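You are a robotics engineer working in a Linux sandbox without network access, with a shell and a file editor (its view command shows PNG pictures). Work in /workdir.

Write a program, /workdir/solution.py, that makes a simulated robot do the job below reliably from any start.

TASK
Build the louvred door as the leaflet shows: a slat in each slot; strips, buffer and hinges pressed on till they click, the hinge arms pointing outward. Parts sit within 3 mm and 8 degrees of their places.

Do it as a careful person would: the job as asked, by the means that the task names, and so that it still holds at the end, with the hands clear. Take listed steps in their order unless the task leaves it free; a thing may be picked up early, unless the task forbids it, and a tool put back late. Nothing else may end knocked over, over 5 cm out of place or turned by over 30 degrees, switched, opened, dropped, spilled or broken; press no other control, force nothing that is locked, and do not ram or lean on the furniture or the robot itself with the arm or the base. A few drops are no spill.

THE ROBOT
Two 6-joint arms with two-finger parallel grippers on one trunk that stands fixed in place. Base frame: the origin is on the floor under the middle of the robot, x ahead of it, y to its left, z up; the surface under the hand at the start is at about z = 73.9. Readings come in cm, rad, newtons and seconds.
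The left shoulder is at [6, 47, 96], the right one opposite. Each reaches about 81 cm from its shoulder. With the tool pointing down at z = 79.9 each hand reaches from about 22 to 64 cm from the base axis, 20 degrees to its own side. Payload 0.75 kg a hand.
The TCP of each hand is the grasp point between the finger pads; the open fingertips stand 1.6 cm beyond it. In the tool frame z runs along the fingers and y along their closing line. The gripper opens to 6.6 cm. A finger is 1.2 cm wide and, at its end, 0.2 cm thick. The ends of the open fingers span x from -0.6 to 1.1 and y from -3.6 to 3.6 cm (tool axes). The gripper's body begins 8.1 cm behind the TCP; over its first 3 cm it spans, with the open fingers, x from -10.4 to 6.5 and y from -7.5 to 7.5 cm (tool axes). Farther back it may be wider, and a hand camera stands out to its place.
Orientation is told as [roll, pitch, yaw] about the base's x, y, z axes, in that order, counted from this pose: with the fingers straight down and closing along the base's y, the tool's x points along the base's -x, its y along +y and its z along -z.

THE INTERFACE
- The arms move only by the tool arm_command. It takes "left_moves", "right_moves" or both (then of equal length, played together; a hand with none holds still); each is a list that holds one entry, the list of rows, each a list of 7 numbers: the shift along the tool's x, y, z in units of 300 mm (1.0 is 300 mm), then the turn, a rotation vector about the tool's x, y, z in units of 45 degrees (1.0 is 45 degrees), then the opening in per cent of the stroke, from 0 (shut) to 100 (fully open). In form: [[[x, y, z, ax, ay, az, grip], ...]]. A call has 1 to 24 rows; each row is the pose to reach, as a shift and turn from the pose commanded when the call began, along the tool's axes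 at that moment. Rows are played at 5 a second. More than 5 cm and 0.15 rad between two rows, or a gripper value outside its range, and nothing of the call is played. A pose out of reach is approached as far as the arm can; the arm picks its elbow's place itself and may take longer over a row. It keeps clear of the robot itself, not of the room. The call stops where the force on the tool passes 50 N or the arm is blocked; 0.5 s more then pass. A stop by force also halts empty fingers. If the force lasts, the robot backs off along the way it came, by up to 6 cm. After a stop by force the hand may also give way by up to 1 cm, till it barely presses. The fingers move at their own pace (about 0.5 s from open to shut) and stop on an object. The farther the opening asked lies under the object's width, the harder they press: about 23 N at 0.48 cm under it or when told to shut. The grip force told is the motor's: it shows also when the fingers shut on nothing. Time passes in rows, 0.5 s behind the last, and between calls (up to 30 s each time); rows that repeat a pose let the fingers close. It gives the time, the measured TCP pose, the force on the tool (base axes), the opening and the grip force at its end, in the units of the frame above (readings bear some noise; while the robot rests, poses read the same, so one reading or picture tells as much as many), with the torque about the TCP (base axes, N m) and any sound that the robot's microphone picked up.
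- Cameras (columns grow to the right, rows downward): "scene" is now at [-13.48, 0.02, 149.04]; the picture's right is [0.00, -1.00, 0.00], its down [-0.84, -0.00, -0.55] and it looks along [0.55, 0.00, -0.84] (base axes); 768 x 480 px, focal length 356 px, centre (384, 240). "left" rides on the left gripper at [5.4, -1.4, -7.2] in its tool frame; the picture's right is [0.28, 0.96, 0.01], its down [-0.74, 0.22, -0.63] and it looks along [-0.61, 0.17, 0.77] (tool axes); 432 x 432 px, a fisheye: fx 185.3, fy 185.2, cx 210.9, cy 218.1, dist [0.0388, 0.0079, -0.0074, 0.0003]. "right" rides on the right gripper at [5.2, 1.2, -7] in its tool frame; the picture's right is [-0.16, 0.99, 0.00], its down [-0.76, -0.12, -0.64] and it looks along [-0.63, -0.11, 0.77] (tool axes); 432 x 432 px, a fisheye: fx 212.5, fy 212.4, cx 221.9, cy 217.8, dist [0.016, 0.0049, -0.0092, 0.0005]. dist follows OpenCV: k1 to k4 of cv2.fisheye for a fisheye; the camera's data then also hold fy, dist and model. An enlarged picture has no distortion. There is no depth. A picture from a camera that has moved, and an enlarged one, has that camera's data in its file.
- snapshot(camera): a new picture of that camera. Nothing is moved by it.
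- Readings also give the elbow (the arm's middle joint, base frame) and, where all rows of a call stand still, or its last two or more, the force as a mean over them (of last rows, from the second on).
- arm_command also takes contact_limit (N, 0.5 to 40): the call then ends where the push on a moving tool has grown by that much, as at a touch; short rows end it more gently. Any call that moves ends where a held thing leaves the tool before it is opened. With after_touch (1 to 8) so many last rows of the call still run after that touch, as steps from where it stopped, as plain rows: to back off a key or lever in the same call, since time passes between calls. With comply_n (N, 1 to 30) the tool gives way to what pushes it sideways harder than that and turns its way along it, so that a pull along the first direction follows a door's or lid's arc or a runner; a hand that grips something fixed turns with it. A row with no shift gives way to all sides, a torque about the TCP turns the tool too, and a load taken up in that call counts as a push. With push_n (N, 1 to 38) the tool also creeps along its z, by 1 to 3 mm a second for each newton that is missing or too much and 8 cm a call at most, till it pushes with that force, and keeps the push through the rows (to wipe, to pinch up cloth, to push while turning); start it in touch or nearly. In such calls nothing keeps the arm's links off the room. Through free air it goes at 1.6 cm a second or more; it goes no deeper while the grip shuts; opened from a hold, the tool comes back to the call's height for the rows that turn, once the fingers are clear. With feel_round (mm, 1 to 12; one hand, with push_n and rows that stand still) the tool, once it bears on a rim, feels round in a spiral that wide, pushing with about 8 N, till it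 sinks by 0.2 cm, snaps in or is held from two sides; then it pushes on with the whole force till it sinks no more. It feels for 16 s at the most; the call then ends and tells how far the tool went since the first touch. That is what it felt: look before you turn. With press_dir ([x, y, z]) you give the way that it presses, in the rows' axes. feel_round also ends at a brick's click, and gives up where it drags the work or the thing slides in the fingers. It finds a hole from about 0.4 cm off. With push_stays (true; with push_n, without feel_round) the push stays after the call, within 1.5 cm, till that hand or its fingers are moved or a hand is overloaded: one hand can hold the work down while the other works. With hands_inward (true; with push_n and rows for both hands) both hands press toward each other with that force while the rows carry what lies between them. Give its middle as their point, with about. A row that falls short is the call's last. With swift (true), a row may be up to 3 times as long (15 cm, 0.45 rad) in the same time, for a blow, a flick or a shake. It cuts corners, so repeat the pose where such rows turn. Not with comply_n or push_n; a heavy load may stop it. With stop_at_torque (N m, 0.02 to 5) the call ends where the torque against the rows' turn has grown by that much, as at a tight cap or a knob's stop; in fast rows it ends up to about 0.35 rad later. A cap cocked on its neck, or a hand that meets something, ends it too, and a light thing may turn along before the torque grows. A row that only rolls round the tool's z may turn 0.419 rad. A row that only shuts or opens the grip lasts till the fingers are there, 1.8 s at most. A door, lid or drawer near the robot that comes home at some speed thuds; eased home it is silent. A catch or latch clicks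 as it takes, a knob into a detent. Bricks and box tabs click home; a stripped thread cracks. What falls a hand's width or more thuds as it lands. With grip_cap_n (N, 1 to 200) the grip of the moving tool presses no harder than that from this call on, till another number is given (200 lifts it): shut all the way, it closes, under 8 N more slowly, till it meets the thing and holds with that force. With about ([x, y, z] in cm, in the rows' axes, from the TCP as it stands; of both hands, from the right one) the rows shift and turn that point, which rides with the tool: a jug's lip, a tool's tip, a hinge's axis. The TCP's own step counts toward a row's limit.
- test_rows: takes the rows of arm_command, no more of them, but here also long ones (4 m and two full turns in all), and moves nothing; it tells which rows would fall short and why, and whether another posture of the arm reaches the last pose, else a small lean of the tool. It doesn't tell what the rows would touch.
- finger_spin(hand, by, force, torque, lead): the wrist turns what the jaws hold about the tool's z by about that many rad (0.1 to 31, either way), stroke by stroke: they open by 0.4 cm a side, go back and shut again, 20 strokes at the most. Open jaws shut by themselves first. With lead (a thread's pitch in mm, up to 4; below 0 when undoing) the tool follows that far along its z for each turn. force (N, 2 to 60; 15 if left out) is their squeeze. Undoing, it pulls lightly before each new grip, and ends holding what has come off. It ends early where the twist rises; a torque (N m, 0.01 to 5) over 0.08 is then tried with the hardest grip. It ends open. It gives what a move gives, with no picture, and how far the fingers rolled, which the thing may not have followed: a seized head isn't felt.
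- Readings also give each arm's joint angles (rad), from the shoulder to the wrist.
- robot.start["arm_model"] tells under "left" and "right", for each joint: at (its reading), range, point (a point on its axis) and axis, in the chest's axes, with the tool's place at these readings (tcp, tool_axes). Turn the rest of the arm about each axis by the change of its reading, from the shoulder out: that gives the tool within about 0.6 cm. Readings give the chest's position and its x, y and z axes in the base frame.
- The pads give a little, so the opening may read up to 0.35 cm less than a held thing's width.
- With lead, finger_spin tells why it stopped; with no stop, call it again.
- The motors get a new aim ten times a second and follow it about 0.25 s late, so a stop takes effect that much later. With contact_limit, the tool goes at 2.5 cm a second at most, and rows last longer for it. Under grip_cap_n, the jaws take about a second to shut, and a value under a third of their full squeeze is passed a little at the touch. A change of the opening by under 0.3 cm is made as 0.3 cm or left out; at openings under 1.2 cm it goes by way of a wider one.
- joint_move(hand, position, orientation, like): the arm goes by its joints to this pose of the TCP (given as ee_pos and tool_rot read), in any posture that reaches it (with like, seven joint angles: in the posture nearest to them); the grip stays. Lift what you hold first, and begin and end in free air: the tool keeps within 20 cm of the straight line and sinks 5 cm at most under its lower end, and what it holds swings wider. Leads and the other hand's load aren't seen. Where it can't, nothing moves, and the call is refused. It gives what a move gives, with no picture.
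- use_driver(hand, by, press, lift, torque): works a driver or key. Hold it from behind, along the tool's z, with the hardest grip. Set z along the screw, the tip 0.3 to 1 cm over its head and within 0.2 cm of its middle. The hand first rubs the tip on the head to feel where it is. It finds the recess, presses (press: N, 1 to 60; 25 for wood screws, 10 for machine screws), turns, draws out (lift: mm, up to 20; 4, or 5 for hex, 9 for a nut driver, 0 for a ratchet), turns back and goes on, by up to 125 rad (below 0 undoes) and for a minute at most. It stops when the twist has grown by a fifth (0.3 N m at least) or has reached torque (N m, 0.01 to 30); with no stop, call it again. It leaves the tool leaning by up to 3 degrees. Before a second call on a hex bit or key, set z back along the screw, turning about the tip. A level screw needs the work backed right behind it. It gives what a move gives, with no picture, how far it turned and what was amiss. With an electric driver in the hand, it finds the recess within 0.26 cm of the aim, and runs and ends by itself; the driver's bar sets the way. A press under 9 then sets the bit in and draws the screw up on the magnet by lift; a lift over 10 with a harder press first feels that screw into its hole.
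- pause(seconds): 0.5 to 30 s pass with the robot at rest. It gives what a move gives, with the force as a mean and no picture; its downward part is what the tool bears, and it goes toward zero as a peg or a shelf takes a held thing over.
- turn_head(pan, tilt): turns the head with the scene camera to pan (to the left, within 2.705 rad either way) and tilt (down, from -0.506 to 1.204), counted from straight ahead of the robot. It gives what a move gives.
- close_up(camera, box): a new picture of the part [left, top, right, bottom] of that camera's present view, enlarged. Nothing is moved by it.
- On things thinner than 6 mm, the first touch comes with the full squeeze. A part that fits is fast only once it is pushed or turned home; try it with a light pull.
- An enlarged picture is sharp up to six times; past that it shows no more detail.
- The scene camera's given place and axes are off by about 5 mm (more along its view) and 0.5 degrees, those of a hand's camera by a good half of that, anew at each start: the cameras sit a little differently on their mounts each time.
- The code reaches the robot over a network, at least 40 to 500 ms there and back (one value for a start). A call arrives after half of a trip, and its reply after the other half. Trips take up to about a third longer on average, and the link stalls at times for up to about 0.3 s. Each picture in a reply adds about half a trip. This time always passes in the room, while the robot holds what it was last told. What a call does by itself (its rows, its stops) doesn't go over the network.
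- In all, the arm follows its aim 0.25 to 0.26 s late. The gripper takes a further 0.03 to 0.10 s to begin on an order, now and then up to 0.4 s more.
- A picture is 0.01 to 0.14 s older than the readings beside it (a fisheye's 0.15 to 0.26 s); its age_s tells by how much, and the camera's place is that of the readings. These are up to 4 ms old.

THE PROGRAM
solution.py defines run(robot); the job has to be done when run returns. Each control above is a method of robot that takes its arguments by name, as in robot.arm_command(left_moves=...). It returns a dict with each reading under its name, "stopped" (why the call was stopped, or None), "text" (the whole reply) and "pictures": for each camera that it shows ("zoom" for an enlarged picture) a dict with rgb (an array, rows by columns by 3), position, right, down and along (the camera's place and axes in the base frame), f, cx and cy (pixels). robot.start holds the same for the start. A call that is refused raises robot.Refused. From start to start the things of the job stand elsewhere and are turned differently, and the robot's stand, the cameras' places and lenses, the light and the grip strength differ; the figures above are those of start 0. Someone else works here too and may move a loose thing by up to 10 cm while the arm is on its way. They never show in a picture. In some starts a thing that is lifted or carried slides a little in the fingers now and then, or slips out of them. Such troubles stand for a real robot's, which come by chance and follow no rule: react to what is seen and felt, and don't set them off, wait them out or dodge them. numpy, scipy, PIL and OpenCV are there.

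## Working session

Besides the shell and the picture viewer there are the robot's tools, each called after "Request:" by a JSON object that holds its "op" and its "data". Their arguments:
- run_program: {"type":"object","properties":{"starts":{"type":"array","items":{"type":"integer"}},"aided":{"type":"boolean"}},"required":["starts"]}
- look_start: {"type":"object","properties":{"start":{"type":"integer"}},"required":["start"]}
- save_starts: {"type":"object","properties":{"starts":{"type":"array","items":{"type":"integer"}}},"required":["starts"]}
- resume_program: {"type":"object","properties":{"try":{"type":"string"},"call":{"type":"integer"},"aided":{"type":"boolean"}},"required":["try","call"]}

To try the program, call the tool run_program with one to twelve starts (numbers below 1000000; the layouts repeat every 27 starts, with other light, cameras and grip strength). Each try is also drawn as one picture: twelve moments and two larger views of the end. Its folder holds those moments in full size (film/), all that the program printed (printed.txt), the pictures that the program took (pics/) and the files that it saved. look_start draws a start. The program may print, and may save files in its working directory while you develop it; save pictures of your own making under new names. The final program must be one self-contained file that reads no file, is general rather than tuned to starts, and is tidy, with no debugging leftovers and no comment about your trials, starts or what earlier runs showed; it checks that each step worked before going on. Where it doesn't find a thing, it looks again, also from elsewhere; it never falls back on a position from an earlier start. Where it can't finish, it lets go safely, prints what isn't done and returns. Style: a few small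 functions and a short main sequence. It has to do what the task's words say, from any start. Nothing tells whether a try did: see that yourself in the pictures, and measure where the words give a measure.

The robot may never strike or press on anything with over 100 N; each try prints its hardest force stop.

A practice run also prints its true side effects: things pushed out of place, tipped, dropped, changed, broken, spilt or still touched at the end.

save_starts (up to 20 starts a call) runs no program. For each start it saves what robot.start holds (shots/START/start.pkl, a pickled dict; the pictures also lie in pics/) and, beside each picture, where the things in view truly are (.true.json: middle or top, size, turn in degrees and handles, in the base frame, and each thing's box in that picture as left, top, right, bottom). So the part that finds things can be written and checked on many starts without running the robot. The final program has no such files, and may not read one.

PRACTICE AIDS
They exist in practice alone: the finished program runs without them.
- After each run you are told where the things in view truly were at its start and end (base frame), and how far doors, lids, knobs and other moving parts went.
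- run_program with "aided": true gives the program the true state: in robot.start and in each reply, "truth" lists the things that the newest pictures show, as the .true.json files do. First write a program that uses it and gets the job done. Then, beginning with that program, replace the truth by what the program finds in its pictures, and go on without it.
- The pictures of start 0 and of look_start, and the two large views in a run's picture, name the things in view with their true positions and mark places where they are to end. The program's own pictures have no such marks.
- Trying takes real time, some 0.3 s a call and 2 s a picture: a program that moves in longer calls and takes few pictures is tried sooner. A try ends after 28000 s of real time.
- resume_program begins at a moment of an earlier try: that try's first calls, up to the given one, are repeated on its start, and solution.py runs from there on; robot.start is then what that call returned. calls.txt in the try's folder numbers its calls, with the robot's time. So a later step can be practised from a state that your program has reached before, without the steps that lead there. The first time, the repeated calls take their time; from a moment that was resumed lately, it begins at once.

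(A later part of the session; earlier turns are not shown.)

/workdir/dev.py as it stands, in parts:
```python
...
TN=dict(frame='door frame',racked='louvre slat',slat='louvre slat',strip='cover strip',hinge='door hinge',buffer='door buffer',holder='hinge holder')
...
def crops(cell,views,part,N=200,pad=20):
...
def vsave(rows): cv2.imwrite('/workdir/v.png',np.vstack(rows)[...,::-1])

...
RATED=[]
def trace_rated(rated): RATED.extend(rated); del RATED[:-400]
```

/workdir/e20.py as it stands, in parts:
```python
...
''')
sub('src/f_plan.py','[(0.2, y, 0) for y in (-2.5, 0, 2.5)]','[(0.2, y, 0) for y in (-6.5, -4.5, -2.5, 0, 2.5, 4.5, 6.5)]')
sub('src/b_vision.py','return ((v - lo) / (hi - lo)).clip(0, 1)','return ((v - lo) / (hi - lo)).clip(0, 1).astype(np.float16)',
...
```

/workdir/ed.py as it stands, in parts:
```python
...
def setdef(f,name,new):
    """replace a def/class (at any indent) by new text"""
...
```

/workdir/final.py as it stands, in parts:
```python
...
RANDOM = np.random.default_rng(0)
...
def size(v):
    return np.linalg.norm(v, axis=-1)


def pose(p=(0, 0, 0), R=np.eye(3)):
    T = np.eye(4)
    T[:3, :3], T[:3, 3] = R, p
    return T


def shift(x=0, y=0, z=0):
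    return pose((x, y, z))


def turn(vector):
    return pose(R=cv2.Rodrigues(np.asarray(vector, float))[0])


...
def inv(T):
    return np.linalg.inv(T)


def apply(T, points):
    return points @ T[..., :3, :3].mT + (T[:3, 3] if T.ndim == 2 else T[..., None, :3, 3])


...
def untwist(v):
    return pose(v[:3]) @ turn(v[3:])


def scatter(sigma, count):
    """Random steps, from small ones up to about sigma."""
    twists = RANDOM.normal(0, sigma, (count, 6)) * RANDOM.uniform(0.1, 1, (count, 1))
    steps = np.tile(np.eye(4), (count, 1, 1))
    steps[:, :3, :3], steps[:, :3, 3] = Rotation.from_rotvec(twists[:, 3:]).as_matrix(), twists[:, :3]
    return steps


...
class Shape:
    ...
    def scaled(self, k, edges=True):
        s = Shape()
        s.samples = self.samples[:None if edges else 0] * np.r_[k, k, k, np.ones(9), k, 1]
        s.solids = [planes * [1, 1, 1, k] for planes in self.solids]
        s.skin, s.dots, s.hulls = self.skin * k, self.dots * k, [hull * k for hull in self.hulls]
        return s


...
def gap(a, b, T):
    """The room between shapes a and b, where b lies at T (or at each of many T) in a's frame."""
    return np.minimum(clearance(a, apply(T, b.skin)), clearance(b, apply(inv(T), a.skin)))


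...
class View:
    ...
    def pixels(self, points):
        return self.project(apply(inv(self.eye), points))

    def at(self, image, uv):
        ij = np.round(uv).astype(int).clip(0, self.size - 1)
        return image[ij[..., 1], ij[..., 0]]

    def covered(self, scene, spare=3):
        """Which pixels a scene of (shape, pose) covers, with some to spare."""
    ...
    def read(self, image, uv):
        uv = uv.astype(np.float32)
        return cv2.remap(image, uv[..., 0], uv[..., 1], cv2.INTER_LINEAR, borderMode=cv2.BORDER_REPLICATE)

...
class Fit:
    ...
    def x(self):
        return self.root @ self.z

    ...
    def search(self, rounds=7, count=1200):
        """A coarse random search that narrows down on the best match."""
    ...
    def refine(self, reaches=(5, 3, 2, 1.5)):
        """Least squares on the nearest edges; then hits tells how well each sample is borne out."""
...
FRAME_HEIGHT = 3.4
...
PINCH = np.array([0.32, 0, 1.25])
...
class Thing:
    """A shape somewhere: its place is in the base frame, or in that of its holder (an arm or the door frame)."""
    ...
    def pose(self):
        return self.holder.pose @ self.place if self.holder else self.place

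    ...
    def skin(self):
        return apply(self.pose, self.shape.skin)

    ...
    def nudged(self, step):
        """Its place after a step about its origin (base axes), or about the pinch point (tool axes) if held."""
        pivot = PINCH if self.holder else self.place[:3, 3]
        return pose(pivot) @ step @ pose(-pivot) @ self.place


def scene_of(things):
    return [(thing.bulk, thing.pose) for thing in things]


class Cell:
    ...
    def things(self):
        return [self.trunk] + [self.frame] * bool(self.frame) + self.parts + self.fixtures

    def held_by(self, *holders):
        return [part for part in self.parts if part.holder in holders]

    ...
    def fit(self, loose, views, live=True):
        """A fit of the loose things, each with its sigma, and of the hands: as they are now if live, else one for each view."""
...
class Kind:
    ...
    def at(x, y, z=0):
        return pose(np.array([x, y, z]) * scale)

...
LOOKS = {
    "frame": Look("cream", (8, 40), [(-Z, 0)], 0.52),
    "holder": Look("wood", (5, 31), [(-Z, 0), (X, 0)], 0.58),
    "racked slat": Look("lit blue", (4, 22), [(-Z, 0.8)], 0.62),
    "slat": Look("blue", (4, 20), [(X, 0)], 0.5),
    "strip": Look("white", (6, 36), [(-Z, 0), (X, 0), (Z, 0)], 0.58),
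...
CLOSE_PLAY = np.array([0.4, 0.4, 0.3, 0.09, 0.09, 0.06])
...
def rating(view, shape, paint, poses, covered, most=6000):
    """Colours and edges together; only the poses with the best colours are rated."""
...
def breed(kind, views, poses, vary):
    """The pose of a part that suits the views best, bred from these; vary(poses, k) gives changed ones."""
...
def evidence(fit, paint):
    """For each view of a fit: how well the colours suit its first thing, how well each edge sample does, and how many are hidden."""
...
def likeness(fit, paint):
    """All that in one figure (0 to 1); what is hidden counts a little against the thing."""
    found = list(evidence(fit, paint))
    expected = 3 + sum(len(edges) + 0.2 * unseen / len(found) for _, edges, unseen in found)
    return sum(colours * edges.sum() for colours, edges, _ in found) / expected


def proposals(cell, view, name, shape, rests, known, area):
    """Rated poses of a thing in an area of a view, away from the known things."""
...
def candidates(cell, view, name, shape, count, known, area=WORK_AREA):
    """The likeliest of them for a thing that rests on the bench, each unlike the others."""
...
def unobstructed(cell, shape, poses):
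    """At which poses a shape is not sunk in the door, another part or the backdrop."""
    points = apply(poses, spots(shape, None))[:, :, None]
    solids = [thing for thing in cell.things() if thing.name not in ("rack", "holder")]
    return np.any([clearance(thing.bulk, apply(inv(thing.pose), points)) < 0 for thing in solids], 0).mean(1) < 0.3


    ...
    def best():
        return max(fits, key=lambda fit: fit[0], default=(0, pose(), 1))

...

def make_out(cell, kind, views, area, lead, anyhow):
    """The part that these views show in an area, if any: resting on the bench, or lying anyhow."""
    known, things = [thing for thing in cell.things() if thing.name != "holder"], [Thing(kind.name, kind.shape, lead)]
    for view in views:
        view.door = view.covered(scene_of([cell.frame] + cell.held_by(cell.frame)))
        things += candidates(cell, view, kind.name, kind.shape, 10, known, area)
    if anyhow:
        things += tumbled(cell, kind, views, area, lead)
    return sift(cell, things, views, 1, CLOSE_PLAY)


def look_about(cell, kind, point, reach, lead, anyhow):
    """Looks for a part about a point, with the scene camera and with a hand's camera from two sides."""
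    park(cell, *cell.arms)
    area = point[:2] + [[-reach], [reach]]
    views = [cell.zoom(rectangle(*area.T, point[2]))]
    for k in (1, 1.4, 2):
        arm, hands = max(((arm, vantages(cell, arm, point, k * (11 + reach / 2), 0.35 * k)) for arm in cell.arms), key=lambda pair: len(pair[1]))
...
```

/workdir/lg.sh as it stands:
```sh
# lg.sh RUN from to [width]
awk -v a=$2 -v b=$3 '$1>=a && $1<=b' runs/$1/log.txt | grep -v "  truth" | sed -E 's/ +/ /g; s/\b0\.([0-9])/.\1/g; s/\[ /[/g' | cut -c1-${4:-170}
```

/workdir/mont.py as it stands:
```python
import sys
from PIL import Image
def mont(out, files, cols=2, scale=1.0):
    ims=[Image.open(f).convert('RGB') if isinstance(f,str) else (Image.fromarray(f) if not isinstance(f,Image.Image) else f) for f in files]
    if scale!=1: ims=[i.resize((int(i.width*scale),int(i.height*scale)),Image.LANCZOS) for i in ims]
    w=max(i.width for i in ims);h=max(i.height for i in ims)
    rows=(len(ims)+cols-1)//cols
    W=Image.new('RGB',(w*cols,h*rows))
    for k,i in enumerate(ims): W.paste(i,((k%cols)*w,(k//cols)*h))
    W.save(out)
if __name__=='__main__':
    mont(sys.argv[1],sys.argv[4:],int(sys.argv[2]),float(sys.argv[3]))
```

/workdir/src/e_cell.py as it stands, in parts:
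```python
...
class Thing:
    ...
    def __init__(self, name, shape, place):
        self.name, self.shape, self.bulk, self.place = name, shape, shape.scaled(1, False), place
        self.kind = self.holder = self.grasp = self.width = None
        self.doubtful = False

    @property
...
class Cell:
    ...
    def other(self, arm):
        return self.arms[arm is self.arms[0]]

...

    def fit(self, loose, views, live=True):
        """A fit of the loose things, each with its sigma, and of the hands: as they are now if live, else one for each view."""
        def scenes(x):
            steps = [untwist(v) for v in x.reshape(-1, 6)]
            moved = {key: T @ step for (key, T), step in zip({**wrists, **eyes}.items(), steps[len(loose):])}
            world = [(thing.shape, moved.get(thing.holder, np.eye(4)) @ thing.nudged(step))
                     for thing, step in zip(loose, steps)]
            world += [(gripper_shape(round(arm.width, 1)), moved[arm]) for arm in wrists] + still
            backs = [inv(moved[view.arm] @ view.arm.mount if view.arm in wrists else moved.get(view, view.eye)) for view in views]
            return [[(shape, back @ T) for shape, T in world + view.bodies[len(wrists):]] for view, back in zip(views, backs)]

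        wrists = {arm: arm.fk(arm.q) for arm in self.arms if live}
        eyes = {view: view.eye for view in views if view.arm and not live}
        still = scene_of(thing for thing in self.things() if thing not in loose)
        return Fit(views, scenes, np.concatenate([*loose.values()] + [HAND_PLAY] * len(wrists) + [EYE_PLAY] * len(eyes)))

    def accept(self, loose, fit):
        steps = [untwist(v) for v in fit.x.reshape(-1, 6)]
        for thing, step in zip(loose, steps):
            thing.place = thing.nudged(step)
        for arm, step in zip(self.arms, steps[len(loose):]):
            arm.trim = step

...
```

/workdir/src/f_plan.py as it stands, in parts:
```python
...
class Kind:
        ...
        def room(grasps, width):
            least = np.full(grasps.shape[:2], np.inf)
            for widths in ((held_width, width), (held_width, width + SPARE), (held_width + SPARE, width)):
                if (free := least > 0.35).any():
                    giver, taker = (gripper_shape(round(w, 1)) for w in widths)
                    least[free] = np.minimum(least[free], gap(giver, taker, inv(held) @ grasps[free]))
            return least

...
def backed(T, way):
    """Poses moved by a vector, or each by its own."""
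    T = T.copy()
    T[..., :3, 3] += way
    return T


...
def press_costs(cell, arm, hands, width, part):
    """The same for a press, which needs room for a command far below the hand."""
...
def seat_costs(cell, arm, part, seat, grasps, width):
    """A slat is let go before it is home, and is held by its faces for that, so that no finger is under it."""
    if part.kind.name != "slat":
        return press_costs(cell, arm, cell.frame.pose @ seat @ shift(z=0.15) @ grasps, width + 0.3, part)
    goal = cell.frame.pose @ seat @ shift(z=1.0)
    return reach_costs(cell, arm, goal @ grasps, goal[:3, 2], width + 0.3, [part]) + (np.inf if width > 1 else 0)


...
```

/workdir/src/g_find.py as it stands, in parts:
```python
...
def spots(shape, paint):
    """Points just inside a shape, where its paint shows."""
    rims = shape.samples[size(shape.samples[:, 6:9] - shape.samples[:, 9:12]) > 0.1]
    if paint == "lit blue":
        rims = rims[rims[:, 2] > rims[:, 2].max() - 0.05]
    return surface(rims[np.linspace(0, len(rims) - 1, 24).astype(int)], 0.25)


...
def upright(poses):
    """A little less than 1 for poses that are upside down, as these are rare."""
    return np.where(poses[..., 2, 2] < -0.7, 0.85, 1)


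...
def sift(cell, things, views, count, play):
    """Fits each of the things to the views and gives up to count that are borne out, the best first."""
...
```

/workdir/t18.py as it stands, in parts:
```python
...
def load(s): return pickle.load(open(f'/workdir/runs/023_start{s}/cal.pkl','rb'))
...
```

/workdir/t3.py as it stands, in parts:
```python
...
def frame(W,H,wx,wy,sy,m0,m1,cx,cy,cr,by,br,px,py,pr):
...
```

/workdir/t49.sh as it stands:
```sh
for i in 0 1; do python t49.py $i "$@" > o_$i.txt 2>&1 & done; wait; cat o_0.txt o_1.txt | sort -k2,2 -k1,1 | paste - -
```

```bash
cd /workdir; R=runs/037_start163; sh lg.sh 037_start163 1108 1500 150 | grep -v "truth\|err \|rel \|frame \[\|find racked\|find holder\|find buffer\|witness" | cut -c1-130 | head -60; ls $R | grep "^k" | tr '\n' ' '; cat t49.py
```

```text
1108 bring 2.99 8.28 -1
1119 look hover [.63] 121/194 114/179 16/27 w62 | 95/140 159/193 41/53 w68 like .52 [-.39 .04 .21 .01 -.06 -.01] [.03 -.03 0. 0. -
1119 misfit 3.59 .25 [.082 -.166 3.459 .027 -.009 .004]
1126 look hover [.34, .42] 39/105 35/77 38/87 w40 | 28/89 131/195 4/13 w35 like .1 [.05 -.04 -.16 -.02 .03 -0. ] [.07 .51 -.01 0. 
1126 FAILED the hinge is not where it should be
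1138 find hinge 3 ['37', '37', '34', '34', '31', '31']
1138 bring inf 8.29 20
1138 swap w2.5 at [0. 0. -.7] z[0. 0. 1.] x[-0. 1. 0.]
1147 look meet [.31, .48] 21/56 60/114 56/114 w43 like .84 [-.02 -.02 -.01 -0. .02 .01]
1151 closed 1.09 2.5
1151 FAILED the hinge is not between the right fingers
1165 find hinge 3 ['40', '38', '34', '34', '33', '33']
1171 pick left w1.5 at [0. 0. 2.2] z[0. -0. -1.] x[-0. 1. -0.] 1.92 0 [0. 0. 0.]
1177 look pick [.22] 43/170 39/196 w19 like .44 [.03 .28 -.11 0. 0. .01]
1177 FAILED the hinge is not where it should be
1186 find hinge 4 ['37', '34', '34', '33', '32', '31', '31']
1193 find hinge 1 ['49', '45', '41', '37']
1201 find hinge 4 ['41', '38', '34', '33', '33', '31', '30']
1208 find hinge 1 ['*52', '48', '41', '33'] [52.3 46.4 75.4]
1208 pick left w1.5 at [0. 1.3 2.2] z[0. -.9 -.5] x[-0. .5 -.9] 10.47 0 [0. 0. 0.]
1213 look pick [.57] 49/102 96/150 w50 like .76 [-.06 -.05 .09 -.01 -0. -0. ]
1218 closed 1.48 1.5
1222 look lifted [.57, .57] 54/118 95/144 w48 like .77 [.05 -0. .09 0. -0. .01]
1222 bring inf 8.45 0
1222 swap w2.5 at [0. 0. -.7] z[0. 0. 1.] x[-0. 1. 0.]
1223 TEXT ['stopped in row 6 (left hand): the held thing left the tool; the commanded pose is now the measured one'] []
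1223 FAILED the left arm stopped: stopped in row 6 (left hand): the held thing left the tool; the commanded pose is now the measur
1233 find hinge 4 ['*73', '71', '42', '37', '33', '32', '31'] [56.8 34.8 75.8]
1241 find hinge 1 ['39', '37', '36', '35']
1250 find hinge 1 ['*67', '66', '64', '57'] [56.7 34.8 75.8]
1250 pick left w1.5 at [0. 1.3 2.2] z[0. .3 -1. ] x[-0. 1. .3] 2.28 0 [0. 0. 0.]
1255 look pick [.69] 108/148 131/197 w66 like .98 [-.05 .03 -.02 -.01 .03 .03]
1260 closed 1.48 1.5
1264 look lifted [.69] 70/116 131/173 w61 like .93 [.04 -.02 .1 -.03 0. .01]
1264 bring .51 8.38 0
1275 look hover [.61, .61] 60/116 108/161 41/65 w53 | 131/193 174/228 23/28 w68 like .83 [.07 .01 -.13 .02 -0. 0. ] [.01 -.01 .01 
1275 misfit 2.98 .28 [.193 -.073 2.905 -.01 .026 .012]
1282 look hover [.55, .55] 59/116 65/124 35/48 w52 | 153/198 147/188 12/15 w76 like .71 [-.02 .01 .01 .01 -.01 -0. ] [.01 .02 -0. 
1282 misfit 1.84 .15 [-.13 .023 1.812 -.006 .01 .005]
1291 look in [.55, .49] 67/116 35/74 27/43 w50 | 175/208 130/158 5/11 w59 like .65 [-.05 .01 .1 .01 -0. .01] [.25 .1 0. 0. -0. -0.
1291 misfit .14 .3 [-.283 -.053 .133 .001 .003 -.006]
1291 press 7.6 7.08 False [0. 0. 0.]
1292 press 15.96 14.45 False [-.007 .003 -.051]
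1293 press 22.8 22.34 False [.011 .042 -.107]
1294 TEXT ['heard: snap'] ['heard']
1294 press 27.74 29.5 True [-.006 .001 -.185]
1295 eased [1.7, -.6, 13.4] [.003 -.003 -.18 ]
1297 ===== hinge 11
1307 find hinge 3 ['38', '36', '34', '33', '32', '30']
1314 find hinge 1 ['42', '38', '36', '28']
1324 find hinge 1 ['23', '23', '23', '22']
1334 find hinge 1 ['39', '37', '34', '33']
1342 find hinge 1 ['44', '43', '39', '38']
1350 find hinge 1 ['34', '32', '27', '27']
1358 find hinge 1 ['28', '27', '27', '26']
1366 find hinge 1 ['34', '30', '27', '27']
1375 find hinge 1 ['37', '34', '33', '30']
1384 find hinge 1 ['30', '28', '27', '26']
1392 find hinge 1 ['33', '31', '26', '25']
1400 find hinge 1 ['35', '29', '28', '28']
k0507_about.pkl k0591_about.pkl k0671_about.pkl k0779_bad.pkl k0802_bad.pkl k0814_about.pkl k0823_about.pkl k0889_bad.pkl k0962_bad.pkl k1126_bad.pkl k1177_bad.pkl k1193_about.pkl k1208_about.pkl k1241_about.pkl k1250_about.pkl k1314_about.pkl k1324_about.pkl k1334_about.pkl k1342_about.pkl k1350_about.pkl k1358_about.pkl k1366_about.pkl k1375_about.pkl k1384_about.pkl k1392_about.pkl k1400_about.pkl k1411_about.pkl k1420_about.pkl k1429_about.pkl k1438_about.pkl k1448_about.pkl k1456_about.pkl k1466_about.pkl k1475_about.pkl """hunt benchmark: t49.py part-of-2 [regex]"""
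from dev import *
import dev,re,t48
NEG='30/k1419|30/k1439|34/k1101|34/k1172|42/k0843|42/k0854|42/k0870|42/k0900|27/k0988|30/k0860'
SKIP='34/k0990|34/k11[6-9][013]|27/k0361|30/k1449'
dev.log=lambda *a:None; lk=likeness; n=0
for f,cell,views,name,area,tr in t48.cases():
    if not (tr or re.search(NEG,f)) or re.search(SKIP,f) or (len(sys.argv)>2 and not re.search(sys.argv[2],f+name)): continue
    n+=1
    if n%2!=int(sys.argv[1]): continue
    seat=cell.frame.pose@seats(cell.scale)[len(cell.held_by(cell.frame))][1]
    lead=backed(seat,np.r_[area.mean(0)-seat[:2,3],3]) if size(area.mean(0)-seat[:2,3])<5 else shift(*area.mean(0),90)
    R=RATED; R.clear(); t0=time.time()
    found=make_out(cell,cell.kinds[name],views,area,lead,True)
    def ok(t):
        mid=apply(t.pose,(t.shape.skin.min(0)+t.shape.skin.max(0))/2); return any(size(mid-u['centre'])<1.3 for u in tr)
    print(f[5:8]+f[14:-10],name,'true %d false %d'%tuple(100*max([s for s,t in R if ok(t)==k],default=0) for k in (True,False)),'OK' if found and ok(found[0]) else 'WRONG' if found else 'MISS' if tr else 'none','%ds'%(time.time()-t0),flush=True)
    best=max(R,key=lambda p:p[0])[1]; cv2.imwrite(f'hb/h{f[5:8]}{f[14:16]}{f[17:22]}.png',crops(cell,views,best,160)[...,::-1])
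```

```bash
cd /workdir && cat t48.py; cat > t69.py <<'E'
from dev import *
for f in sorted(glob.glob('runs/037_start163/k*_about.pkl'))[3:]:
    cell,views,name,area,lead=pickle.load(open(f,'rb'))
    tr=[t['centre'] for t in cell.truth if t['name']=='door hinge']
    print(f[-15:-10],area.mean(0).round(),np.ptp(area,axis=0)[0].round(),tr,[v.eye[:3,3].round() for v in views[:-1]])
E
python t69.py; grep "^1[01].. *truth" runs/037_start163/log.txt | grep -o "^....\|(' hinge[^)]*)" | tr '\n' ' '
```

```text
"""lists the stored hunts with the true loose parts in their areas"""
from dev import *
def cases():
    for f in sorted(glob.glob('runs/03*/k*about.pkl')):
        cell,views,name,area=pickle.load(open(f,'rb'))[:4]
        if np.ptp(area[:,0])!=32 and abs(np.ptp(area[:,0])-32)>.01: continue
        known=[p.skin.mean(0) for p in cell.parts if p.kind.name==name]
        tr=[t for t in cell.truth if t['name']==TN[name] and all(size(k-t['centre'])>1.3 for k in known) and np.all(np.clip(t['centre'][:2],*area)==t['centre'][:2])]
        yield f,cell,views,name,area,tr
if __name__=='__main__':
    for f,cell,views,name,area,tr in cases():
        d=size(area.mean(0)-cell.frame.pose[:2,3])
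        print(f[5:-10],name,'d%d'%d,[(apply(inv(cell.frame.pose),np.array(t['centre'])).round(1).tolist(),t['tilt']) for t in tr])
k0814 [29. 22.] 32.0 [[70.3, -20.5, 76.2], [29.1, 23.9, 77.1]] [array([30., 14., 94.]), array([31., 25., 97.])]
k0823 [ 69. -20.] 15.0 [[70.3, -20.5, 76.2], [29.1, 23.9, 77.1]] [array([ 69., -28.,  90.]), array([ 66., -21.,  91.])]
k1193 [52. 46.] 32.0 [[51.9, 47.8, 76.9], [19.4, 30.0, 76.2]] [array([46., 61., 98.]), array([52., 46., 96.])]
k1208 [52. 46.] 32.0 [[51.9, 47.8, 76.9], [19.4, 30.0, 76.2]] [array([42., 58., 94.]), array([ 53.,  46., 101.])]
k1241 [52. 30.] 32.0 [[56.5, 33.3, 75.5], [19.4, 30.0, 76.2]] [array([47., 43., 93.]), array([ 52.,  29., 100.])]
k1250 [57. 34.] 15.0 [[56.5, 33.3, 75.5], [19.4, 30.0, 76.2]] [array([64., 30., 88.]), array([57., 34., 92.])]
k1314 [52. 46.] 32.0 [[23.2, 23.3, 78.4], [19.4, 30.0, 76.2]] [array([53., 31., 98.]), array([53., 47., 97.])]
k1324 [ 68. -20.] 32.0 [[23.2, 23.3, 78.4], [19.4, 30.0, 76.2]] [array([ 60., -11.,  95.]), array([ 64., -22., 100.])]
k1334 [29. 22.] 32.0 [[23.2, 23.3, 78.4], [19.4, 30.0, 76.2]] [array([32., 12., 99.]), array([ 31.,  27., 101.])]
k1342 [52. 30.] 32.0 [[23.2, 23.3, 78.4], [19.4, 30.0, 76.2]] [array([41., 39., 92.]), array([ 52.,  30., 102.])]
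k1350 [ 42. -24.] 32.0 [[23.2, 23.3, 78.4], [19.4, 30.0, 76.2]] [array([ 41., -12.,  95.]), array([ 44., -26., 102.])]
k1358 [ 62. -24.] 32.0 [[23.2, 23.3, 78.4], [19.4, 30.0, 76.2]] [array([ 55., -13., 100.]), array([ 62., -25., 100.])]
k1366 [ 22. -24.] 32.0 [[23.2, 23.3, 78.4], [19.4, 30.0, 76.2]] [array([ 22., -17., 101.]), array([ 28., -27., 103.])]
k1375 [ 42. -48.] 32.0 [[23.2, 23.3, 78.4], [19.4, 30.0, 76.2]] [array([ 44., -63.,  95.]), array([ 42., -48., 100.])]
k1384 [ 62. -48.] 32.0 [[23.2, 23.3, 78.4], [19.4, 30.0, 76.2]] [array([ 54., -62.,  97.]), array([ 62., -46.,  99.])]
k1392 [ 22. -48.] 32.0 [[23.2, 23.3, 78.4], [19.4, 30.0, 76.2]] [array([ 27., -64.,  95.]), array([ 30., -47.,  97.])]
k1400 [42.  0.] 32.0 [[23.2, 23.3, 78.4], [19.4, 30.0, 76.2]] [array([38.,  6., 94.]), array([43., -1., 97.])]
k1411 [62.  0.] 32.0 [[23.2, 23.3, 78.4], [19.4, 30.0, 76.2]] [array([54.,  3., 92.]), array([61.,  6., 97.])]
k1420 [22.  0.] 32.0 [[23.2, 23.3, 78.4], [19.4, 30.0, 76.2]] [array([21., 11., 98.]), array([28.,  0., 97.])]
k1429 [42. 24.] 32.0 [[23.2, 23.3, 78.4], [19.4, 30.0, 76.2]] [array([44., 10., 95.]), array([43., 25., 95.])]
k1438 [62. 24.] 32.0 [[23.2, 23.3, 78.4], [19.4, 30.0, 76.2]] [array([66., 35., 94.]), array([61., 24., 94.])]
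k1448 [22. 24.] 32.0 [[23.2, 23.3, 78.4], [19.4, 30.0, 76.2]] [array([ 17.,  29., 102.]), array([27., 25., 99.])]
k1456 [42. 48.] 32.0 [[23.2, 23.3, 78.4], [19.4, 30.0, 76.2]] [array([54., 39., 94.]), array([ 42.,  48., 103.])]
k1466 [62. 48.] 32.0 [[23.2, 23.3, 78.4], [19.4, 30.0, 76.2]] [array([65., 36., 91.]), array([ 61.,  49., 101.])]
k1475 [22. 48.] 32.0 [[23.2, 23.3, 78.4], [19.4, 30.0, 76.2]] [array([27., 58., 95.]), array([ 25.,  48., 102.])]
1052 (' hinge', [23.6, 18.8, 81.9], 28.0, 1) (' hinge', [21.7, 18.7, 77.4], 28.0, 89) 1126 (' hinge', [22.3, 22.3, 80.9], 21.0, 46) (' hinge', [19.4, 30.0, 76.2], -1.0, 180) 1151 (' hinge', [32.6, 7.5, 96.7], 1.0, 35) (' hinge', [19.4, 30.0, 76.2], -1.0, 180) 1177 (' hinge', [51.9, 47.8, 76.9], -169.0, 99) (' hinge', [19.4, 30.0, 76.2], -1.0, 180) 
```

```bash
cd /workdir && cat > t70.py <<'E'
"""t70.py run k...: offline hunt with crops of the best guess near the truth"""
from dev import *
import dev
rows=[]
for k in sys.argv[2:]:
    cell,views,name,area,lead=pickle.load(open(f'runs/{sys.argv[1]}/k{k}_about.pkl','rb'))
    known=[p.skin.mean(0) for p in cell.parts if p.kind.name==name]
    tr=[t['centre'] for t in cell.truth if t['name']==TN[name] and all(size(q-t['centre'])>1.5 for q in known) and np.all(np.clip(t['centre'][:2],*area)==t['centre'][:2])][0]
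    RATED.clear(); make_out(cell,cell.kinds[name],views,area,lead,True)
    mid=lambda t:apply(t.pose,(t.shape.skin.min(0)+t.shape.skin.max(0))/2)
    R=sorted([(s,t) for s,t in RATED if size(mid(t)-tr)<2.5],key=lambda p:-p[0])
    print(k,[(round(float(s),2),round(float(size(mid(t)-tr)),1),t.pose[2,:3].round(1)) for s,t in R[:4]])
    t=R[0][1] if R else Thing(name,cell.kinds[name].shape,pose(tr))
    f=cell.fit({t:CLOSE_PLAY},views,False).refine(); print([(round(float(c),2),round(float(e.mean()),2),len(e),int(u)) for c,e,u in evidence(f,LOOKS[name].paint)])
    rows.append(crops(cell,views,t,200))
vsave(rows)
E
python t70.py 037_start163 0814 1334 1448 2>&1 | grep -v Warn
```

```text
   0 find hinge 1 ['35', '34', '24', '24']
0814 [(0.25, 2.2, array([ 0.2, -0.2,  1. ])), (0.24, 0.9, array([0., 0., 1.])), (0.21, 1.5, array([ 0.,  0., -1.])), (0.18, 1.4, array([ 0., -0.,  1.]))]
[(0.81, 0.4, 201, 16), (0.67, 0.4, 191, 0), (0.85, 0.3, 204, 2)]
   0 find hinge 1 ['38', '35', '34', '33']
  f=cell.fit({t:CLOSE_PLAY},views,False).refine(); print([(round(float(c),2),round(float(e.mean()),2),len(e),int(u)) for c,e,u in evidence(f,LOOKS[name].paint)])
  ret = ret.dtype.type(ret / rcount)
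1334 [(0.36, 1.4, array([-0.9, -0. , -0.4])), (0.35, 2.0, array([-0.9,  0.1, -0.5])), (0.33, 0.9, array([-0.9, -0. , -0.5])), (0.31, 2.1, array([0.1, 0. , 1. ]))]
[(0.8, 0.47, 101, 71), (0.88, 0.56, 94, 31), (0.54, nan, 0, 146)]
   0 find hinge 1 ['37', '36', '35', '32']
1448 [(0.37, 0.6, array([-0.8, -0. , -0.6])), (0.36, 1.3, array([ 0.8, -0. , -0.6])), (0.26, 2.3, array([-0. ,  1. , -0.2])), (0.24, 1.7, array([ 0.3, -0.6,  0.8]))]
[(0.9, 0.54, 101, 25), (0.88, 0.52, 139, 0), (0.72, 0.58, 20, 136)]
```

View /workdir/v.png

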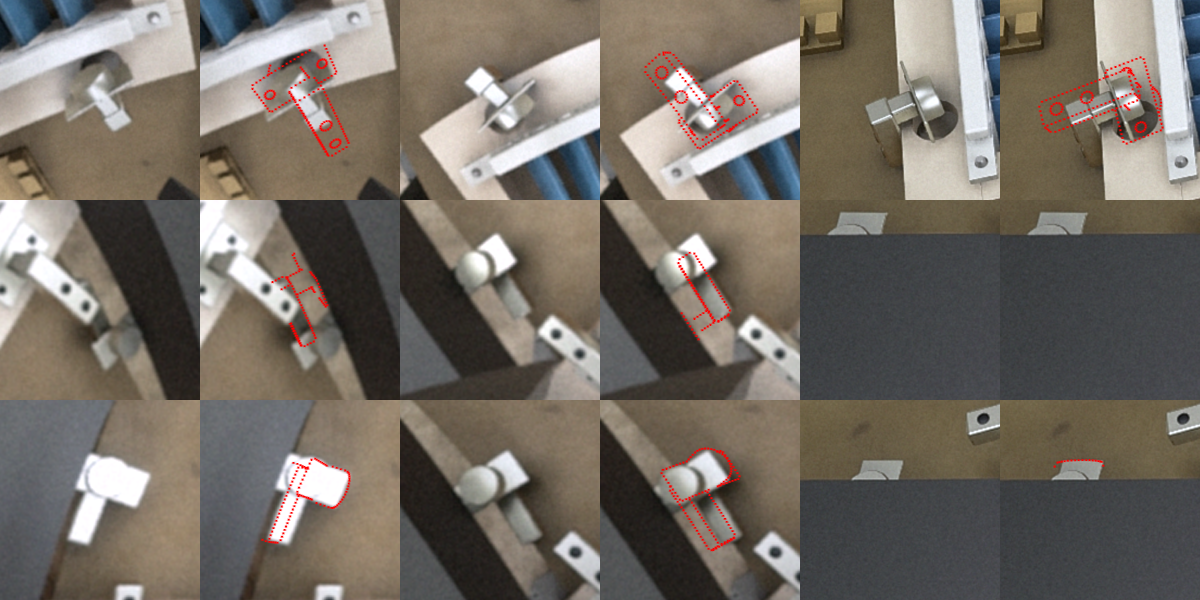

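```bash
cd /workdir && cat > t71.py <<'E'
from dev import *
import dev
rows=[]
for k in ('1334','1448'):
    cell,views,name,area,lead=pickle.load(open(f'runs/037_start163/k{k}_about.pkl','rb'))
    sh=cell.kinds[name].shape; c=(sh.skin.min(0)+sh.skin.max(0))/2; best=[]
    for v in views: v.door=v.covered(scene_of([cell.frame]+cell.held_by(cell.frame)))
    for yaw in (0,np.pi):
        t=Thing(name,sh,pose((19.4,30,76.2))@turn(Z*yaw)@turn(Y*np.pi)@pose(-c))
        f=cell.fit({t:CLOSE_PLAY},views,False).search().refine(); L=likeness(f,'steel'); E=[(round(float(c),2),round(float(e.sum()/max(1,len(e))),2),len(e),int(u)) for c,e,u in evidence(f,'steel')]
        t.place=t.nudged(untwist(f.x[:6])); best.append((L,E,t))
    L,E,t=max(best,key=lambda b:b[0]); print(k,L,E,t.skin[:,2].min()-cell.table,unobstructed(cell,sh,t.pose[None]))
    known=[x for x in cell.things() if x.name!='holder']
    for v in views:
        P,S=proposals(cell,v,name,sh,LOOKS[name].rests,known,area); d=size(apply(P,sh.skin)-t.skin).max(1); i=np.argsort(d)[:3]
        print('  rating',rating(v,sh,'steel',t.pose[None],v.covered(scene_of(known))),'top',np.sort(S)[::-1][[0,10,100]],'near',d[i],S[i])
    rows.append(crops(cell,views,t,160))
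vsave(rows)
E
python t71.py 2>&1 | tail -12
```

```text
1334 0.5311247107324328 [(0.88, 0.64, 104, 48), (0.88, 0.67, 110, 15), (0.63, 0.79, 15, 131)] 0.024122516278751505 [ True]
Traceback (most recent call last):
  File "/workdir/t71.py", line 16, in <module>
    print('  rating',rating(v,sh,'steel',t.pose[None],v.covered(scene_of(known))),'top',np.sort(S)[::-1][[0,10,100]],'near',d[i],S[i])
                                                                                        ~~~~~~~~~~~~~~~~^^^^^^^^^^^^
IndexError: index 0 is out of bounds for axis 0 with size 0
```

```bash
cd /workdir && sed -i "s/np.sort(S)\[::-1\]\[\[0,10,100\]\]/np.sort(S)[::-1][:101:50]/" t71.py && python t71.py 2>&1 | tail -12
```

```text
1334 0.5311247107324328 [(0.88, 0.64, 104, 48), (0.88, 0.67, 110, 15), (0.63, 0.79, 15, 131)] 0.024122516278751505 [ True]
  rating [0.] top [] near [] []
  rating [0.341] top [0.449 0.362 0.342] near [0.228 0.265 0.267] [0.356 0.305 0.336]
  rating [0.] top [0.19  0.105] near [2.793 2.806 2.913] [0.103 0.103 0.104]
1448 0.5711206119968353 [(0.9, 0.67, 102, 19), (0.89, 0.7, 125, 15), (0.63, 0.76, 14, 132)] -0.15116548624448 [ True]
  rating [0.] top [] near [] []
  rating [0.446] top [0.451 0.384 0.373] near [0.171 0.184 0.233] [0.389 0.384 0.38 ]
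  rating [0.] top [0.14  0.116 0.101] near [5.211 5.664 5.726] [0.102 0.105 0.104]
```

```bash
cd /workdir && python t48.py | grep -v "\[\]" | cut -c1-70 | paste - - | head -40; (time sh t49.sh) > b49_old.txt 2>&1; cat b49_old.txt | sed 's/true //g; s/ false /\//g; s/ [0-9]*s\b//g' | paste - -
```

```text
031_start27/k0331 slat d4 [([0.1, -0.0, -1.5], 17)]	031_start27/k0361 slat d0 [([0.1, -0.0, -1.5], 17)]
031_start27/k0512 slat d5 [([-7.2, -0.3, -3.3], 180)]	031_start27/k0899 strip d7 [([-0.0, -8.1, 0.9], 0)]
031_start27/k0998 strip d7 [([-0.4, -4.1, 0.5], 180)]	031_start30/k0318 slat d2 [([-6.8, -1.7, -1.1], 13)]
031_start30/k0764 slat d8 [([5.8, 3.7, 0.4], 179)]	031_start30/k0869 slat d2 [([5.8, 3.7, 0.4], 179)]
031_start30/k1043 strip d7 [([0.1, -7.8, 1.8], 0)]	031_start30/k1271 hinge d13 [([-14.6, 14.7, -1.3], 61)]
031_start30/k1364 hinge d13 [([-14.6, 14.6, -1.3], 61)]	031_start30/k1449 hinge d24 [([-14.6, 14.6, -1.3], 61)]
031_start30/k1474 hinge d21 [([-14.3, 14.0, -1.2], 134)]	031_start30/k1621 buffer d9 [([3.6, -10.4, 0.9], 91)]
031_start31/k0491 slat d40 [([3.6, 39.2, -0.9], 180)]	031_start32/k0487 slat d42 [([-0.5, -43.2, -1.5], 9)]
031_start34/k0659 slat d6 [([-6.6, 0.3, 0.3], 0)]	031_start34/k0693 slat d6 [([-6.6, 0.3, 0.3], 0)]
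031_start34/k0990 hinge d9 [([-7.7, -17.0, -75.9], 38)]	031_start34/k1153 hinge d4 [([-9.4, 11.6, 0.9], 0)]
031_start34/k1163 hinge d23 [([-9.4, 11.6, 0.9], 0)]	031_start34/k1181 hinge d21 [([-9.4, 11.6, 0.9], 0)]
031_start34/k1190 hinge d31 [([-9.4, 11.6, 0.9], 0)]	031_start38/k0161 slat d29 [([-42.7, -0.1, -0.8], 90)]
031_start38/k1185 buffer d10 [([-0.4, -1.8, -2.4], 91)]	031_start38/k1234 buffer d1 [([-0.1, 0.2, -2.4], 91)]
032_start32/k0152 slat d12 [([10.8, -0.2, 0.3], 180)]	032_start32/k0775 strip d7 [([0.3, -4.5, 0.6], 180)]
032_start42/k0753 strip d7 [([-0.3, -9.2, 0.8], 96)]	032_start43/k0312 slat d6 [([5.5, -0.2, -0.1], 125)]
032_start43/k1083 slat d56 [([60.0, -20.8, -3.0], 0)]	032_start46/k0355 slat d0 [([-3.1, 1.1, -1.1], 14)]
033_start62/k0898 hinge d50 [([47.5, 10.7, -1.4], 16)]	033_start67/k0718 strip d13 [([23.2, 0.5, -2.8], 0)]
033_start91/k0750 strip d25 [([25.0, 6.7, -2.9], 0), ([30.4, 4.6, -2.9	033_start91/k0761 strip d32 [([25.0, 6.7, -2.9], 0), ([30.4, 4.6, -2.9
033_start96/k0816 hinge d14 [([-10.0, 11.5, 1.0], 0)]	033_start96/k0863 hinge d12 [([-10.0, 11.5, 1.0], 0)]
033_start96/k0912 hinge d16 [([-10.1, 11.4, 1.0], 0)]	034_start124/k0640 slat d10 [([-9.3, 0.9, -1.3], 166)]
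034_start124/k0702 slat d8 [([-9.7, 0.8, -1.3], 166)]	034_start124/k0729 slat d9 [([-9.8, 0.7, -1.3], 166)]
036_start178/k0937 buffer d35 [([46.6, 5.4, -2.7], 91)]	036_start179/k0949 hinge d44 [([43.9, -5.0, -2.0], 38)]
037_start163/k0814 hinge d14 [([-9.8, 11.9, -0.5], 90)]	037_start163/k1193 hinge d35 [([24.3, 26.8, -0.7], 99)]
037_start163/k1208 hinge d35 [([24.3, 26.8, -0.7], 99)]	037_start163/k1334 hinge d10 [([-12.0, 19.3, -1.4], 180)]
037_start163/k1448 hinge d17 [([-12.0, 19.3, -1.4], 180)]	037_start167/k0910 buffer d36 [([-21.3, 31.4, -2.3], 91)]
037_start170/k0920 hinge d47 [([41.4, 5.4, -1.2], 15)]	
Still running in the background as job /tmp/bash_jobs.1000/67698b6c73c2 (pid 14285).
```

```bash
cd /workdir && cat > h49.sh <<'E'
tr '\t' '\n' < $1 | grep "/k" | sed 's/true //g; s/ false /\//g; s/ [0-9]*s$//; s/\/k/:/' | paste - - - -
E
sh h49.sh b49_old.txt; tail -4 b49_old.txt
```

```text
03130:1621 buffer 58/5 OK	03138:1185 buffer 38/45 WRONG	03138:1234 buffer 55/33 OK	036178:0937 buffer 53/10 OK
037167:0910 buffer 63/11 OK	03130:1271 hinge 59/36 OK	03130:1364 hinge 41/37 MISS	03130:1419 hinge 0/44 none
03130:1439 hinge 0/34 none	03130:1474 hinge 55/42 OK	03134:1101 hinge 0/33 none	03134:1153 hinge 0/41 MISS
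03134:1172 hinge 0/37 none	03362:0898 hinge 45/29 MISS	03396:0816 hinge 53/45 OK	03396:0863 hinge 49/46 MISS
03396:0912 hinge 48/48 MISS	036179:0949 hinge 60/37 OK	037163:0814 hinge 25/35 MISS	037163:1193 hinge 49/27 MISS
037163:1208 hinge 52/29 OK	037163:1334 hinge 32/36 MISS	037163:1448 hinge 41/38 MISS	037170:0920 hinge 63/33 OK
03127:0331 slat 86/37 OK	03127:0512 slat 80/8 OK	03130:0318 slat 75/15 OK	03130:0764 slat 0/40 MISS
03130:0860 slat 0/9 none	03130:0869 slat 86/36 OK	03131:0491 slat 76/48 OK	03132:0487 slat 87/0 OK
03134:0659 slat 48/43 MISS	03134:0693 slat 60/0 OK	03138:0161 slat 54/33 OK	03232:0152 slat 91/4 OK
03243:0312 slat 61/21 OK	03243:1083 slat 43/57 WRONG	03246:0355 slat 82/33 OK	034124:0640 slat 76/44 OK
034124:0702 slat 71/50 OK	034124:0729 slat 70/65 OK	03127:0899 strip 64/25 OK	03127:0988 strip 0/23 none
03127:0998 strip 52/27 MISS	03130:1043 strip 79/42 OK	03232:0775 strip 62/18 OK	03242:0753 strip 62/29 OK
03242:0843 strip 0/33 none	03242:0854 strip 0/22 none	03242:0870 strip 0/26 none	03242:0900 strip 0/59 WRONG
03367:0718 strip 80/48 OK	03391:0750 strip 70/49 OK	03391:0761 strip 72/52 OK	

real	14m27.561s
user	25m29.471s
sys	0m19.951s
```

```bash
cd /workdir; ls -t hb | head -60 | tr '\n' ' '; python mont.py a.png 1 1 hb/h03130k1364.png hb/h03362k0898.png hb/h03396k0863.png hb/h03396k0912.png hb/h03134k1153.png
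```

```text
h03396k0912.png h03396k0816.png h03391k0750.png h03362k0898.png h03396k0863.png h03243k1083.png h03242k0900.png h03391k0761.png h03242k0854.png h03367k0718.png h03242k0753.png h03246k0355.png h03232k0152.png h03243k0312.png h03138k1185.png h03242k0870.png h03134k1172.png h03242k0843.png h03134k1101.png h03232k0775.png h03138k1234.png h03138k0161.png h03134k0659.png h03134k1153.png h03131k0491.png h03130k1474.png h03134k0693.png h03132k0487.png h03130k1419.png h03130k1621.png h03130k1439.png h03130k1271.png h03130k1364.png h03130k0869.png h03130k0764.png h03130k1043.png h03127k0998.png h03130k0860.png h03130k0318.png h03127k0899.png h03127k0988.png h03127k0512.png h03127k0331.png 
```

View /workdir/a.png

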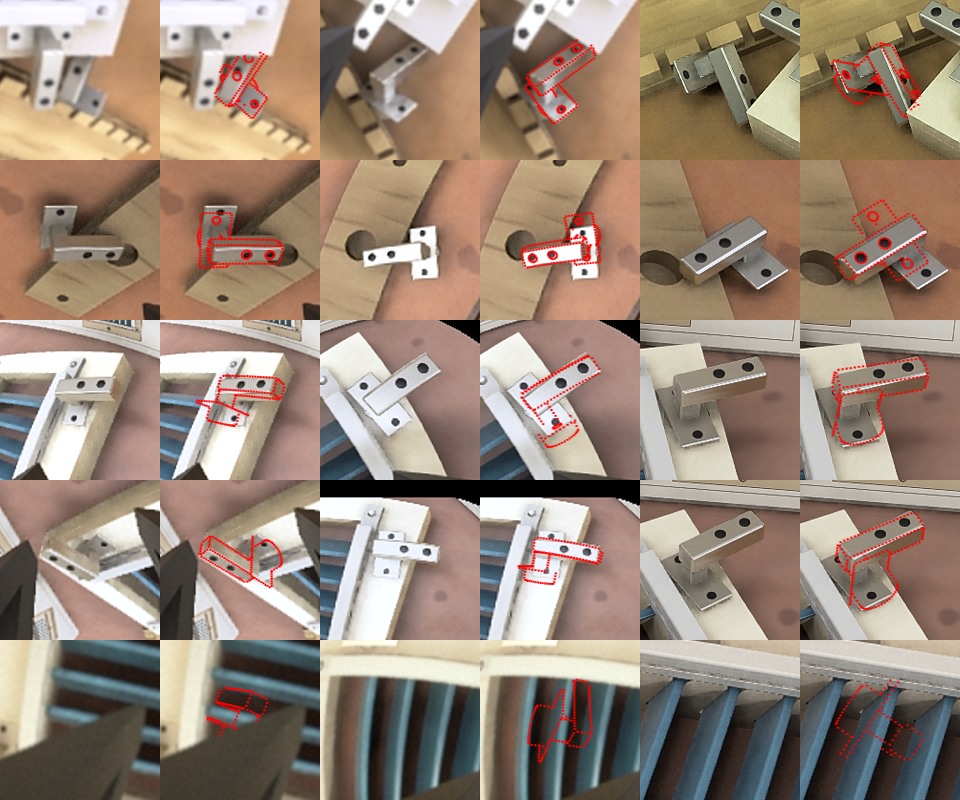

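```bash
cd /workdir && cat > e22.py <<'E'
from ed import *
f='src/g_find.py'
setdef(f,'sift','''def sift(cell, things, views, count, play):
    """Fits each of the things to the views and sorts them, the best first; gives up to count that are borne out."""
    for thing in things:
        fit = cell.fit({thing: play}, views, live=False).refine()
        thing.likeness, thing.place = likeness(fit, LOOKS[thing.name].paint), thing.nudged(untwist(fit.x[:6]))
        thing.likeness *= unobstructed(cell, thing.shape, thing.pose[None])[0]
    things.sort(key=lambda thing: -thing.likeness * upright(thing.pose))
    trace_rated([(thing.likeness, thing) for thing in things])
    found = []
    for thing in (thing for thing in things if thing.likeness > LOOKS[thing.name].least):
        uv = views[0].pixels(apply(thing.pose, spots(thing.shape, LOOKS[thing.name].paint)))
        near = [other for other in found if gap(other.bulk, thing.bulk, inv(other.pose) @ thing.pose) < 1.5]
        if views[0].at(views[0].covered(scene_of(near)), uv).mean() < 0.4:
            found.append(thing)
    log("find", things and things[0].name, count, [("*" if t in found else "") + "%d" % (100 * t.likeness) for t in things[:count + 3]], *[t.pose[:3, 3].round(1) for t in found[:3]])
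    return found[:count]
''')
E
sed -n 1,40p ed.py; python - <<'E'
import re
s=open('/workdir/src/e_cell.py').read()
print(s[s.index('    def fit('):s.index('    def accept')])
E
```

```text
def sub(f,*pairs):
    f='/workdir/'+f; s=open(f).read()
    for a,b in zip(pairs[::2],pairs[1::2]):
        assert s.count(a)==1,(s.count(a),a)
        s=s.replace(a,b)
    open(f,'w').write(s)
def setdef(f,name,new):
    """replace a def/class (at any indent) by new text"""
    import re
    f='/workdir/'+f; L=open(f).read().split('\n')
    i=[k for k,l in enumerate(L) if re.match(r'\s*(def|class) '+name+r'[\(:]',l)]; assert len(i)==1,(name,i); i=i[0]
    ind=len(L[i])-len(L[i].lstrip()); j=i+1
    while j<len(L) and (not L[j].strip() or len(L[j])-len(L[j].lstrip())>ind): j+=1
    while not L[j-1].strip(): j-=1
    if not new:
        while j<len(L)-1 and not L[j].strip(): j+=1
    L[i:j]=new.strip('\n').split('\n') if new else []
    open(f,'w').write('\n'.join(L))
    def fit(self, loose, views, live=True):
        """A fit of the loose things, each with its sigma, and of the hands: as they are now if live, else one for each view."""
        def scenes(x):
            steps = [untwist(v) for v in x.reshape(-1, 6)]
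            moved = {key: T @ step for (key, T), step in zip({**wrists, **eyes}.items(), steps[len(loose):])}
            world = [(thing.shape, moved.get(thing.holder, np.eye(4)) @ thing.nudged(step))
                     for thing, step in zip(loose, steps)]
            world += [(gripper_shape(round(arm.width, 1)), moved[arm]) for arm in wrists] + still
            backs = [inv(moved[view.arm] @ view.arm.mount if view.arm in wrists else moved.get(view, view.eye)) for view in views]
            return [[(shape, back @ T) for shape, T in world + view.bodies[len(wrists):]] for view, back in zip(views, backs)]

        wrists = {arm: arm.fk(arm.q) for arm in self.arms if live}
        eyes = {view: view.eye for view in views if view.arm and not live}
        still = scene_of(thing for thing in self.things() if thing not in loose)
        return Fit(views, scenes, np.concatenate([*loose.values()] + [HAND_PLAY] * len(wrists) + [EYE_PLAY] * len(eyes)))
```

```bash
cd /workdir && cat >> e22.py <<'E'
setdef(f,'tumbled','''def possible(cell, kind, poses):
    """Those of the poses at which a part is not sunk in anything."""
    poses = poses[cell.room(cell.arms[0], kind.shape.scaled(0.87, False), poses) > -0.15]
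    return poses[unobstructed(cell, kind.shape, poses)]


def jostled(cell, kind, poses, k):
    """Possible poses of a part near these; k tells how near."""
    levers = np.array([size(np.cross(kind.shape.skin, axis)).max() for axis in (X, Y, Z)])
    return possible(cell, kind, poses @ scatter(k * np.r_[0.6, 0.6, 0.6, 0.6 / levers], len(poses)))


def tumbled(cell, kind, views, area, lead):
    """Sets of likely poses of a part that may lean on something or lie on top of it."""
    yield jostled(cell, kind, backed(np.array([lead] * 9000), np.outer(np.linspace(cell.table - lead[2, 3], 0, 9000), Z)), 3)
    for view in views:
        rests = [(down + RANDOM.normal(0, tilt, 3) * [1, min(1, 3 / kind.shape.skin[:, 1].max()), 1], level)
                 for down, _ in LOOKS[kind.name].rests[:4] for tilt in (0, 0.3, 0.6, 1.5, 3)
                 for level in np.array([0, 1.7, FRAME_HEIGHT]) * cell.scale]
        poses, scores = proposals(cell, view, kind.name, kind.shape, rests, [cell.trunk], area)
        yield possible(cell, kind, poses[np.argsort(-scores)[:5000]])


def turned_over(cell, kind, place):
    """Sets of poses of a part, one for each way to turn it by right angles about its longest piece."""
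    piece = max(kind.shape.hulls, key=lambda hull: np.ptp(hull, axis=0).max())
    pivot = pose((piece.min(0) + piece.max(0)) / 2)
    for R in Rotation.create_group("O").as_matrix():
        yield jostled(cell, kind, np.array([place @ pivot @ pose(R=R) @ inv(pivot)] * 600), 2)
''')
setdef(f,'make_out','''def make_out(cell, kind, views, area, lead, anyhow):
    """The part that these views show in an area, if any: resting on the bench, or lying anyhow."""
    def bred(seeds):
        vary = functools.partial(jostled, cell, kind)
        return [Thing(kind.name, kind.shape, breed(kind, views, poses, vary)) for poses in seeds if len(poses)]

    known, things = [thing for thing in cell.things() if thing.name != "holder"], [Thing(kind.name, kind.shape, lead)]
    for view in views:
        view.door = view.covered(scene_of([cell.frame] + cell.held_by(cell.frame)))
        things += candidates(cell, view, kind.name, kind.shape, 10, known, area)
    if anyhow:
        things += bred(tumbled(cell, kind, views, area, lead))
    found = sift(cell, things, views, 1, CLOSE_PLAY)
    if 0.65 < things[0].likeness / LOOKS[kind.name].least < 1.15:
        return sift(cell, things[:1] + bred(turned_over(cell, kind, things[0].place)), views, 1, CLOSE_PLAY) or found
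    return found
''')
sub('src/e_cell.py','''        self.doubtful = False
''','''        self.doubtful, self.likeness = False, 0.0
''')
sub('src/f_plan.py','''    """A slat is let go before it is home, and is held by its faces for that, so that no finger is under it."""
    if part.kind.name != "slat":
        return press_costs(cell, arm, cell.frame.pose @ seat @ shift(z=0.15) @ grasps, width + 0.3, part)
''','''    """A hinge is best pressed right over its cup. A slat is held by its faces, and let go before it is home."""
    if part.kind.name != "slat":
        levered = (part.kind.name == "hinge") & (apply(grasps, PINCH[None])[..., 0, 1] > 1.7 * cell.scale)
        return press_costs(cell, arm, cell.frame.pose @ seat @ shift(z=0.15) @ grasps, width + 0.3, part) + 10 * levered
''')
E
python e22.py && timeout 570 sh t49.sh "30/k1364|62/k0898|163/k0814|163/k1193|163/k1334|163/k1448|30/k1419|34/k1172" > b.txt; cat b.txt
```

```text
03130/k1364 hinge true 66 false 38 OK 62s	03130/k1419 hinge true 0 false 50 WRONG 65s
03134/k1172 hinge true 0 false 49 none 57s	03362/k0898 hinge true 71 false 31 OK 45s
037163/k0814 hinge true 61 false 36 OK 48s	037163/k1193 hinge true 56 false 36 OK 74s
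037163/k1334 hinge true 46 false 38 MISS 66s	037163/k1448 hinge true 57 false 44 OK 61s
```

```bash
cd /workdir && python mont.py a.png 1 1 hb/h03130k1419.png hb/h03134k1172.png hb/h03130k1364.png
```

```text
(no output)
```

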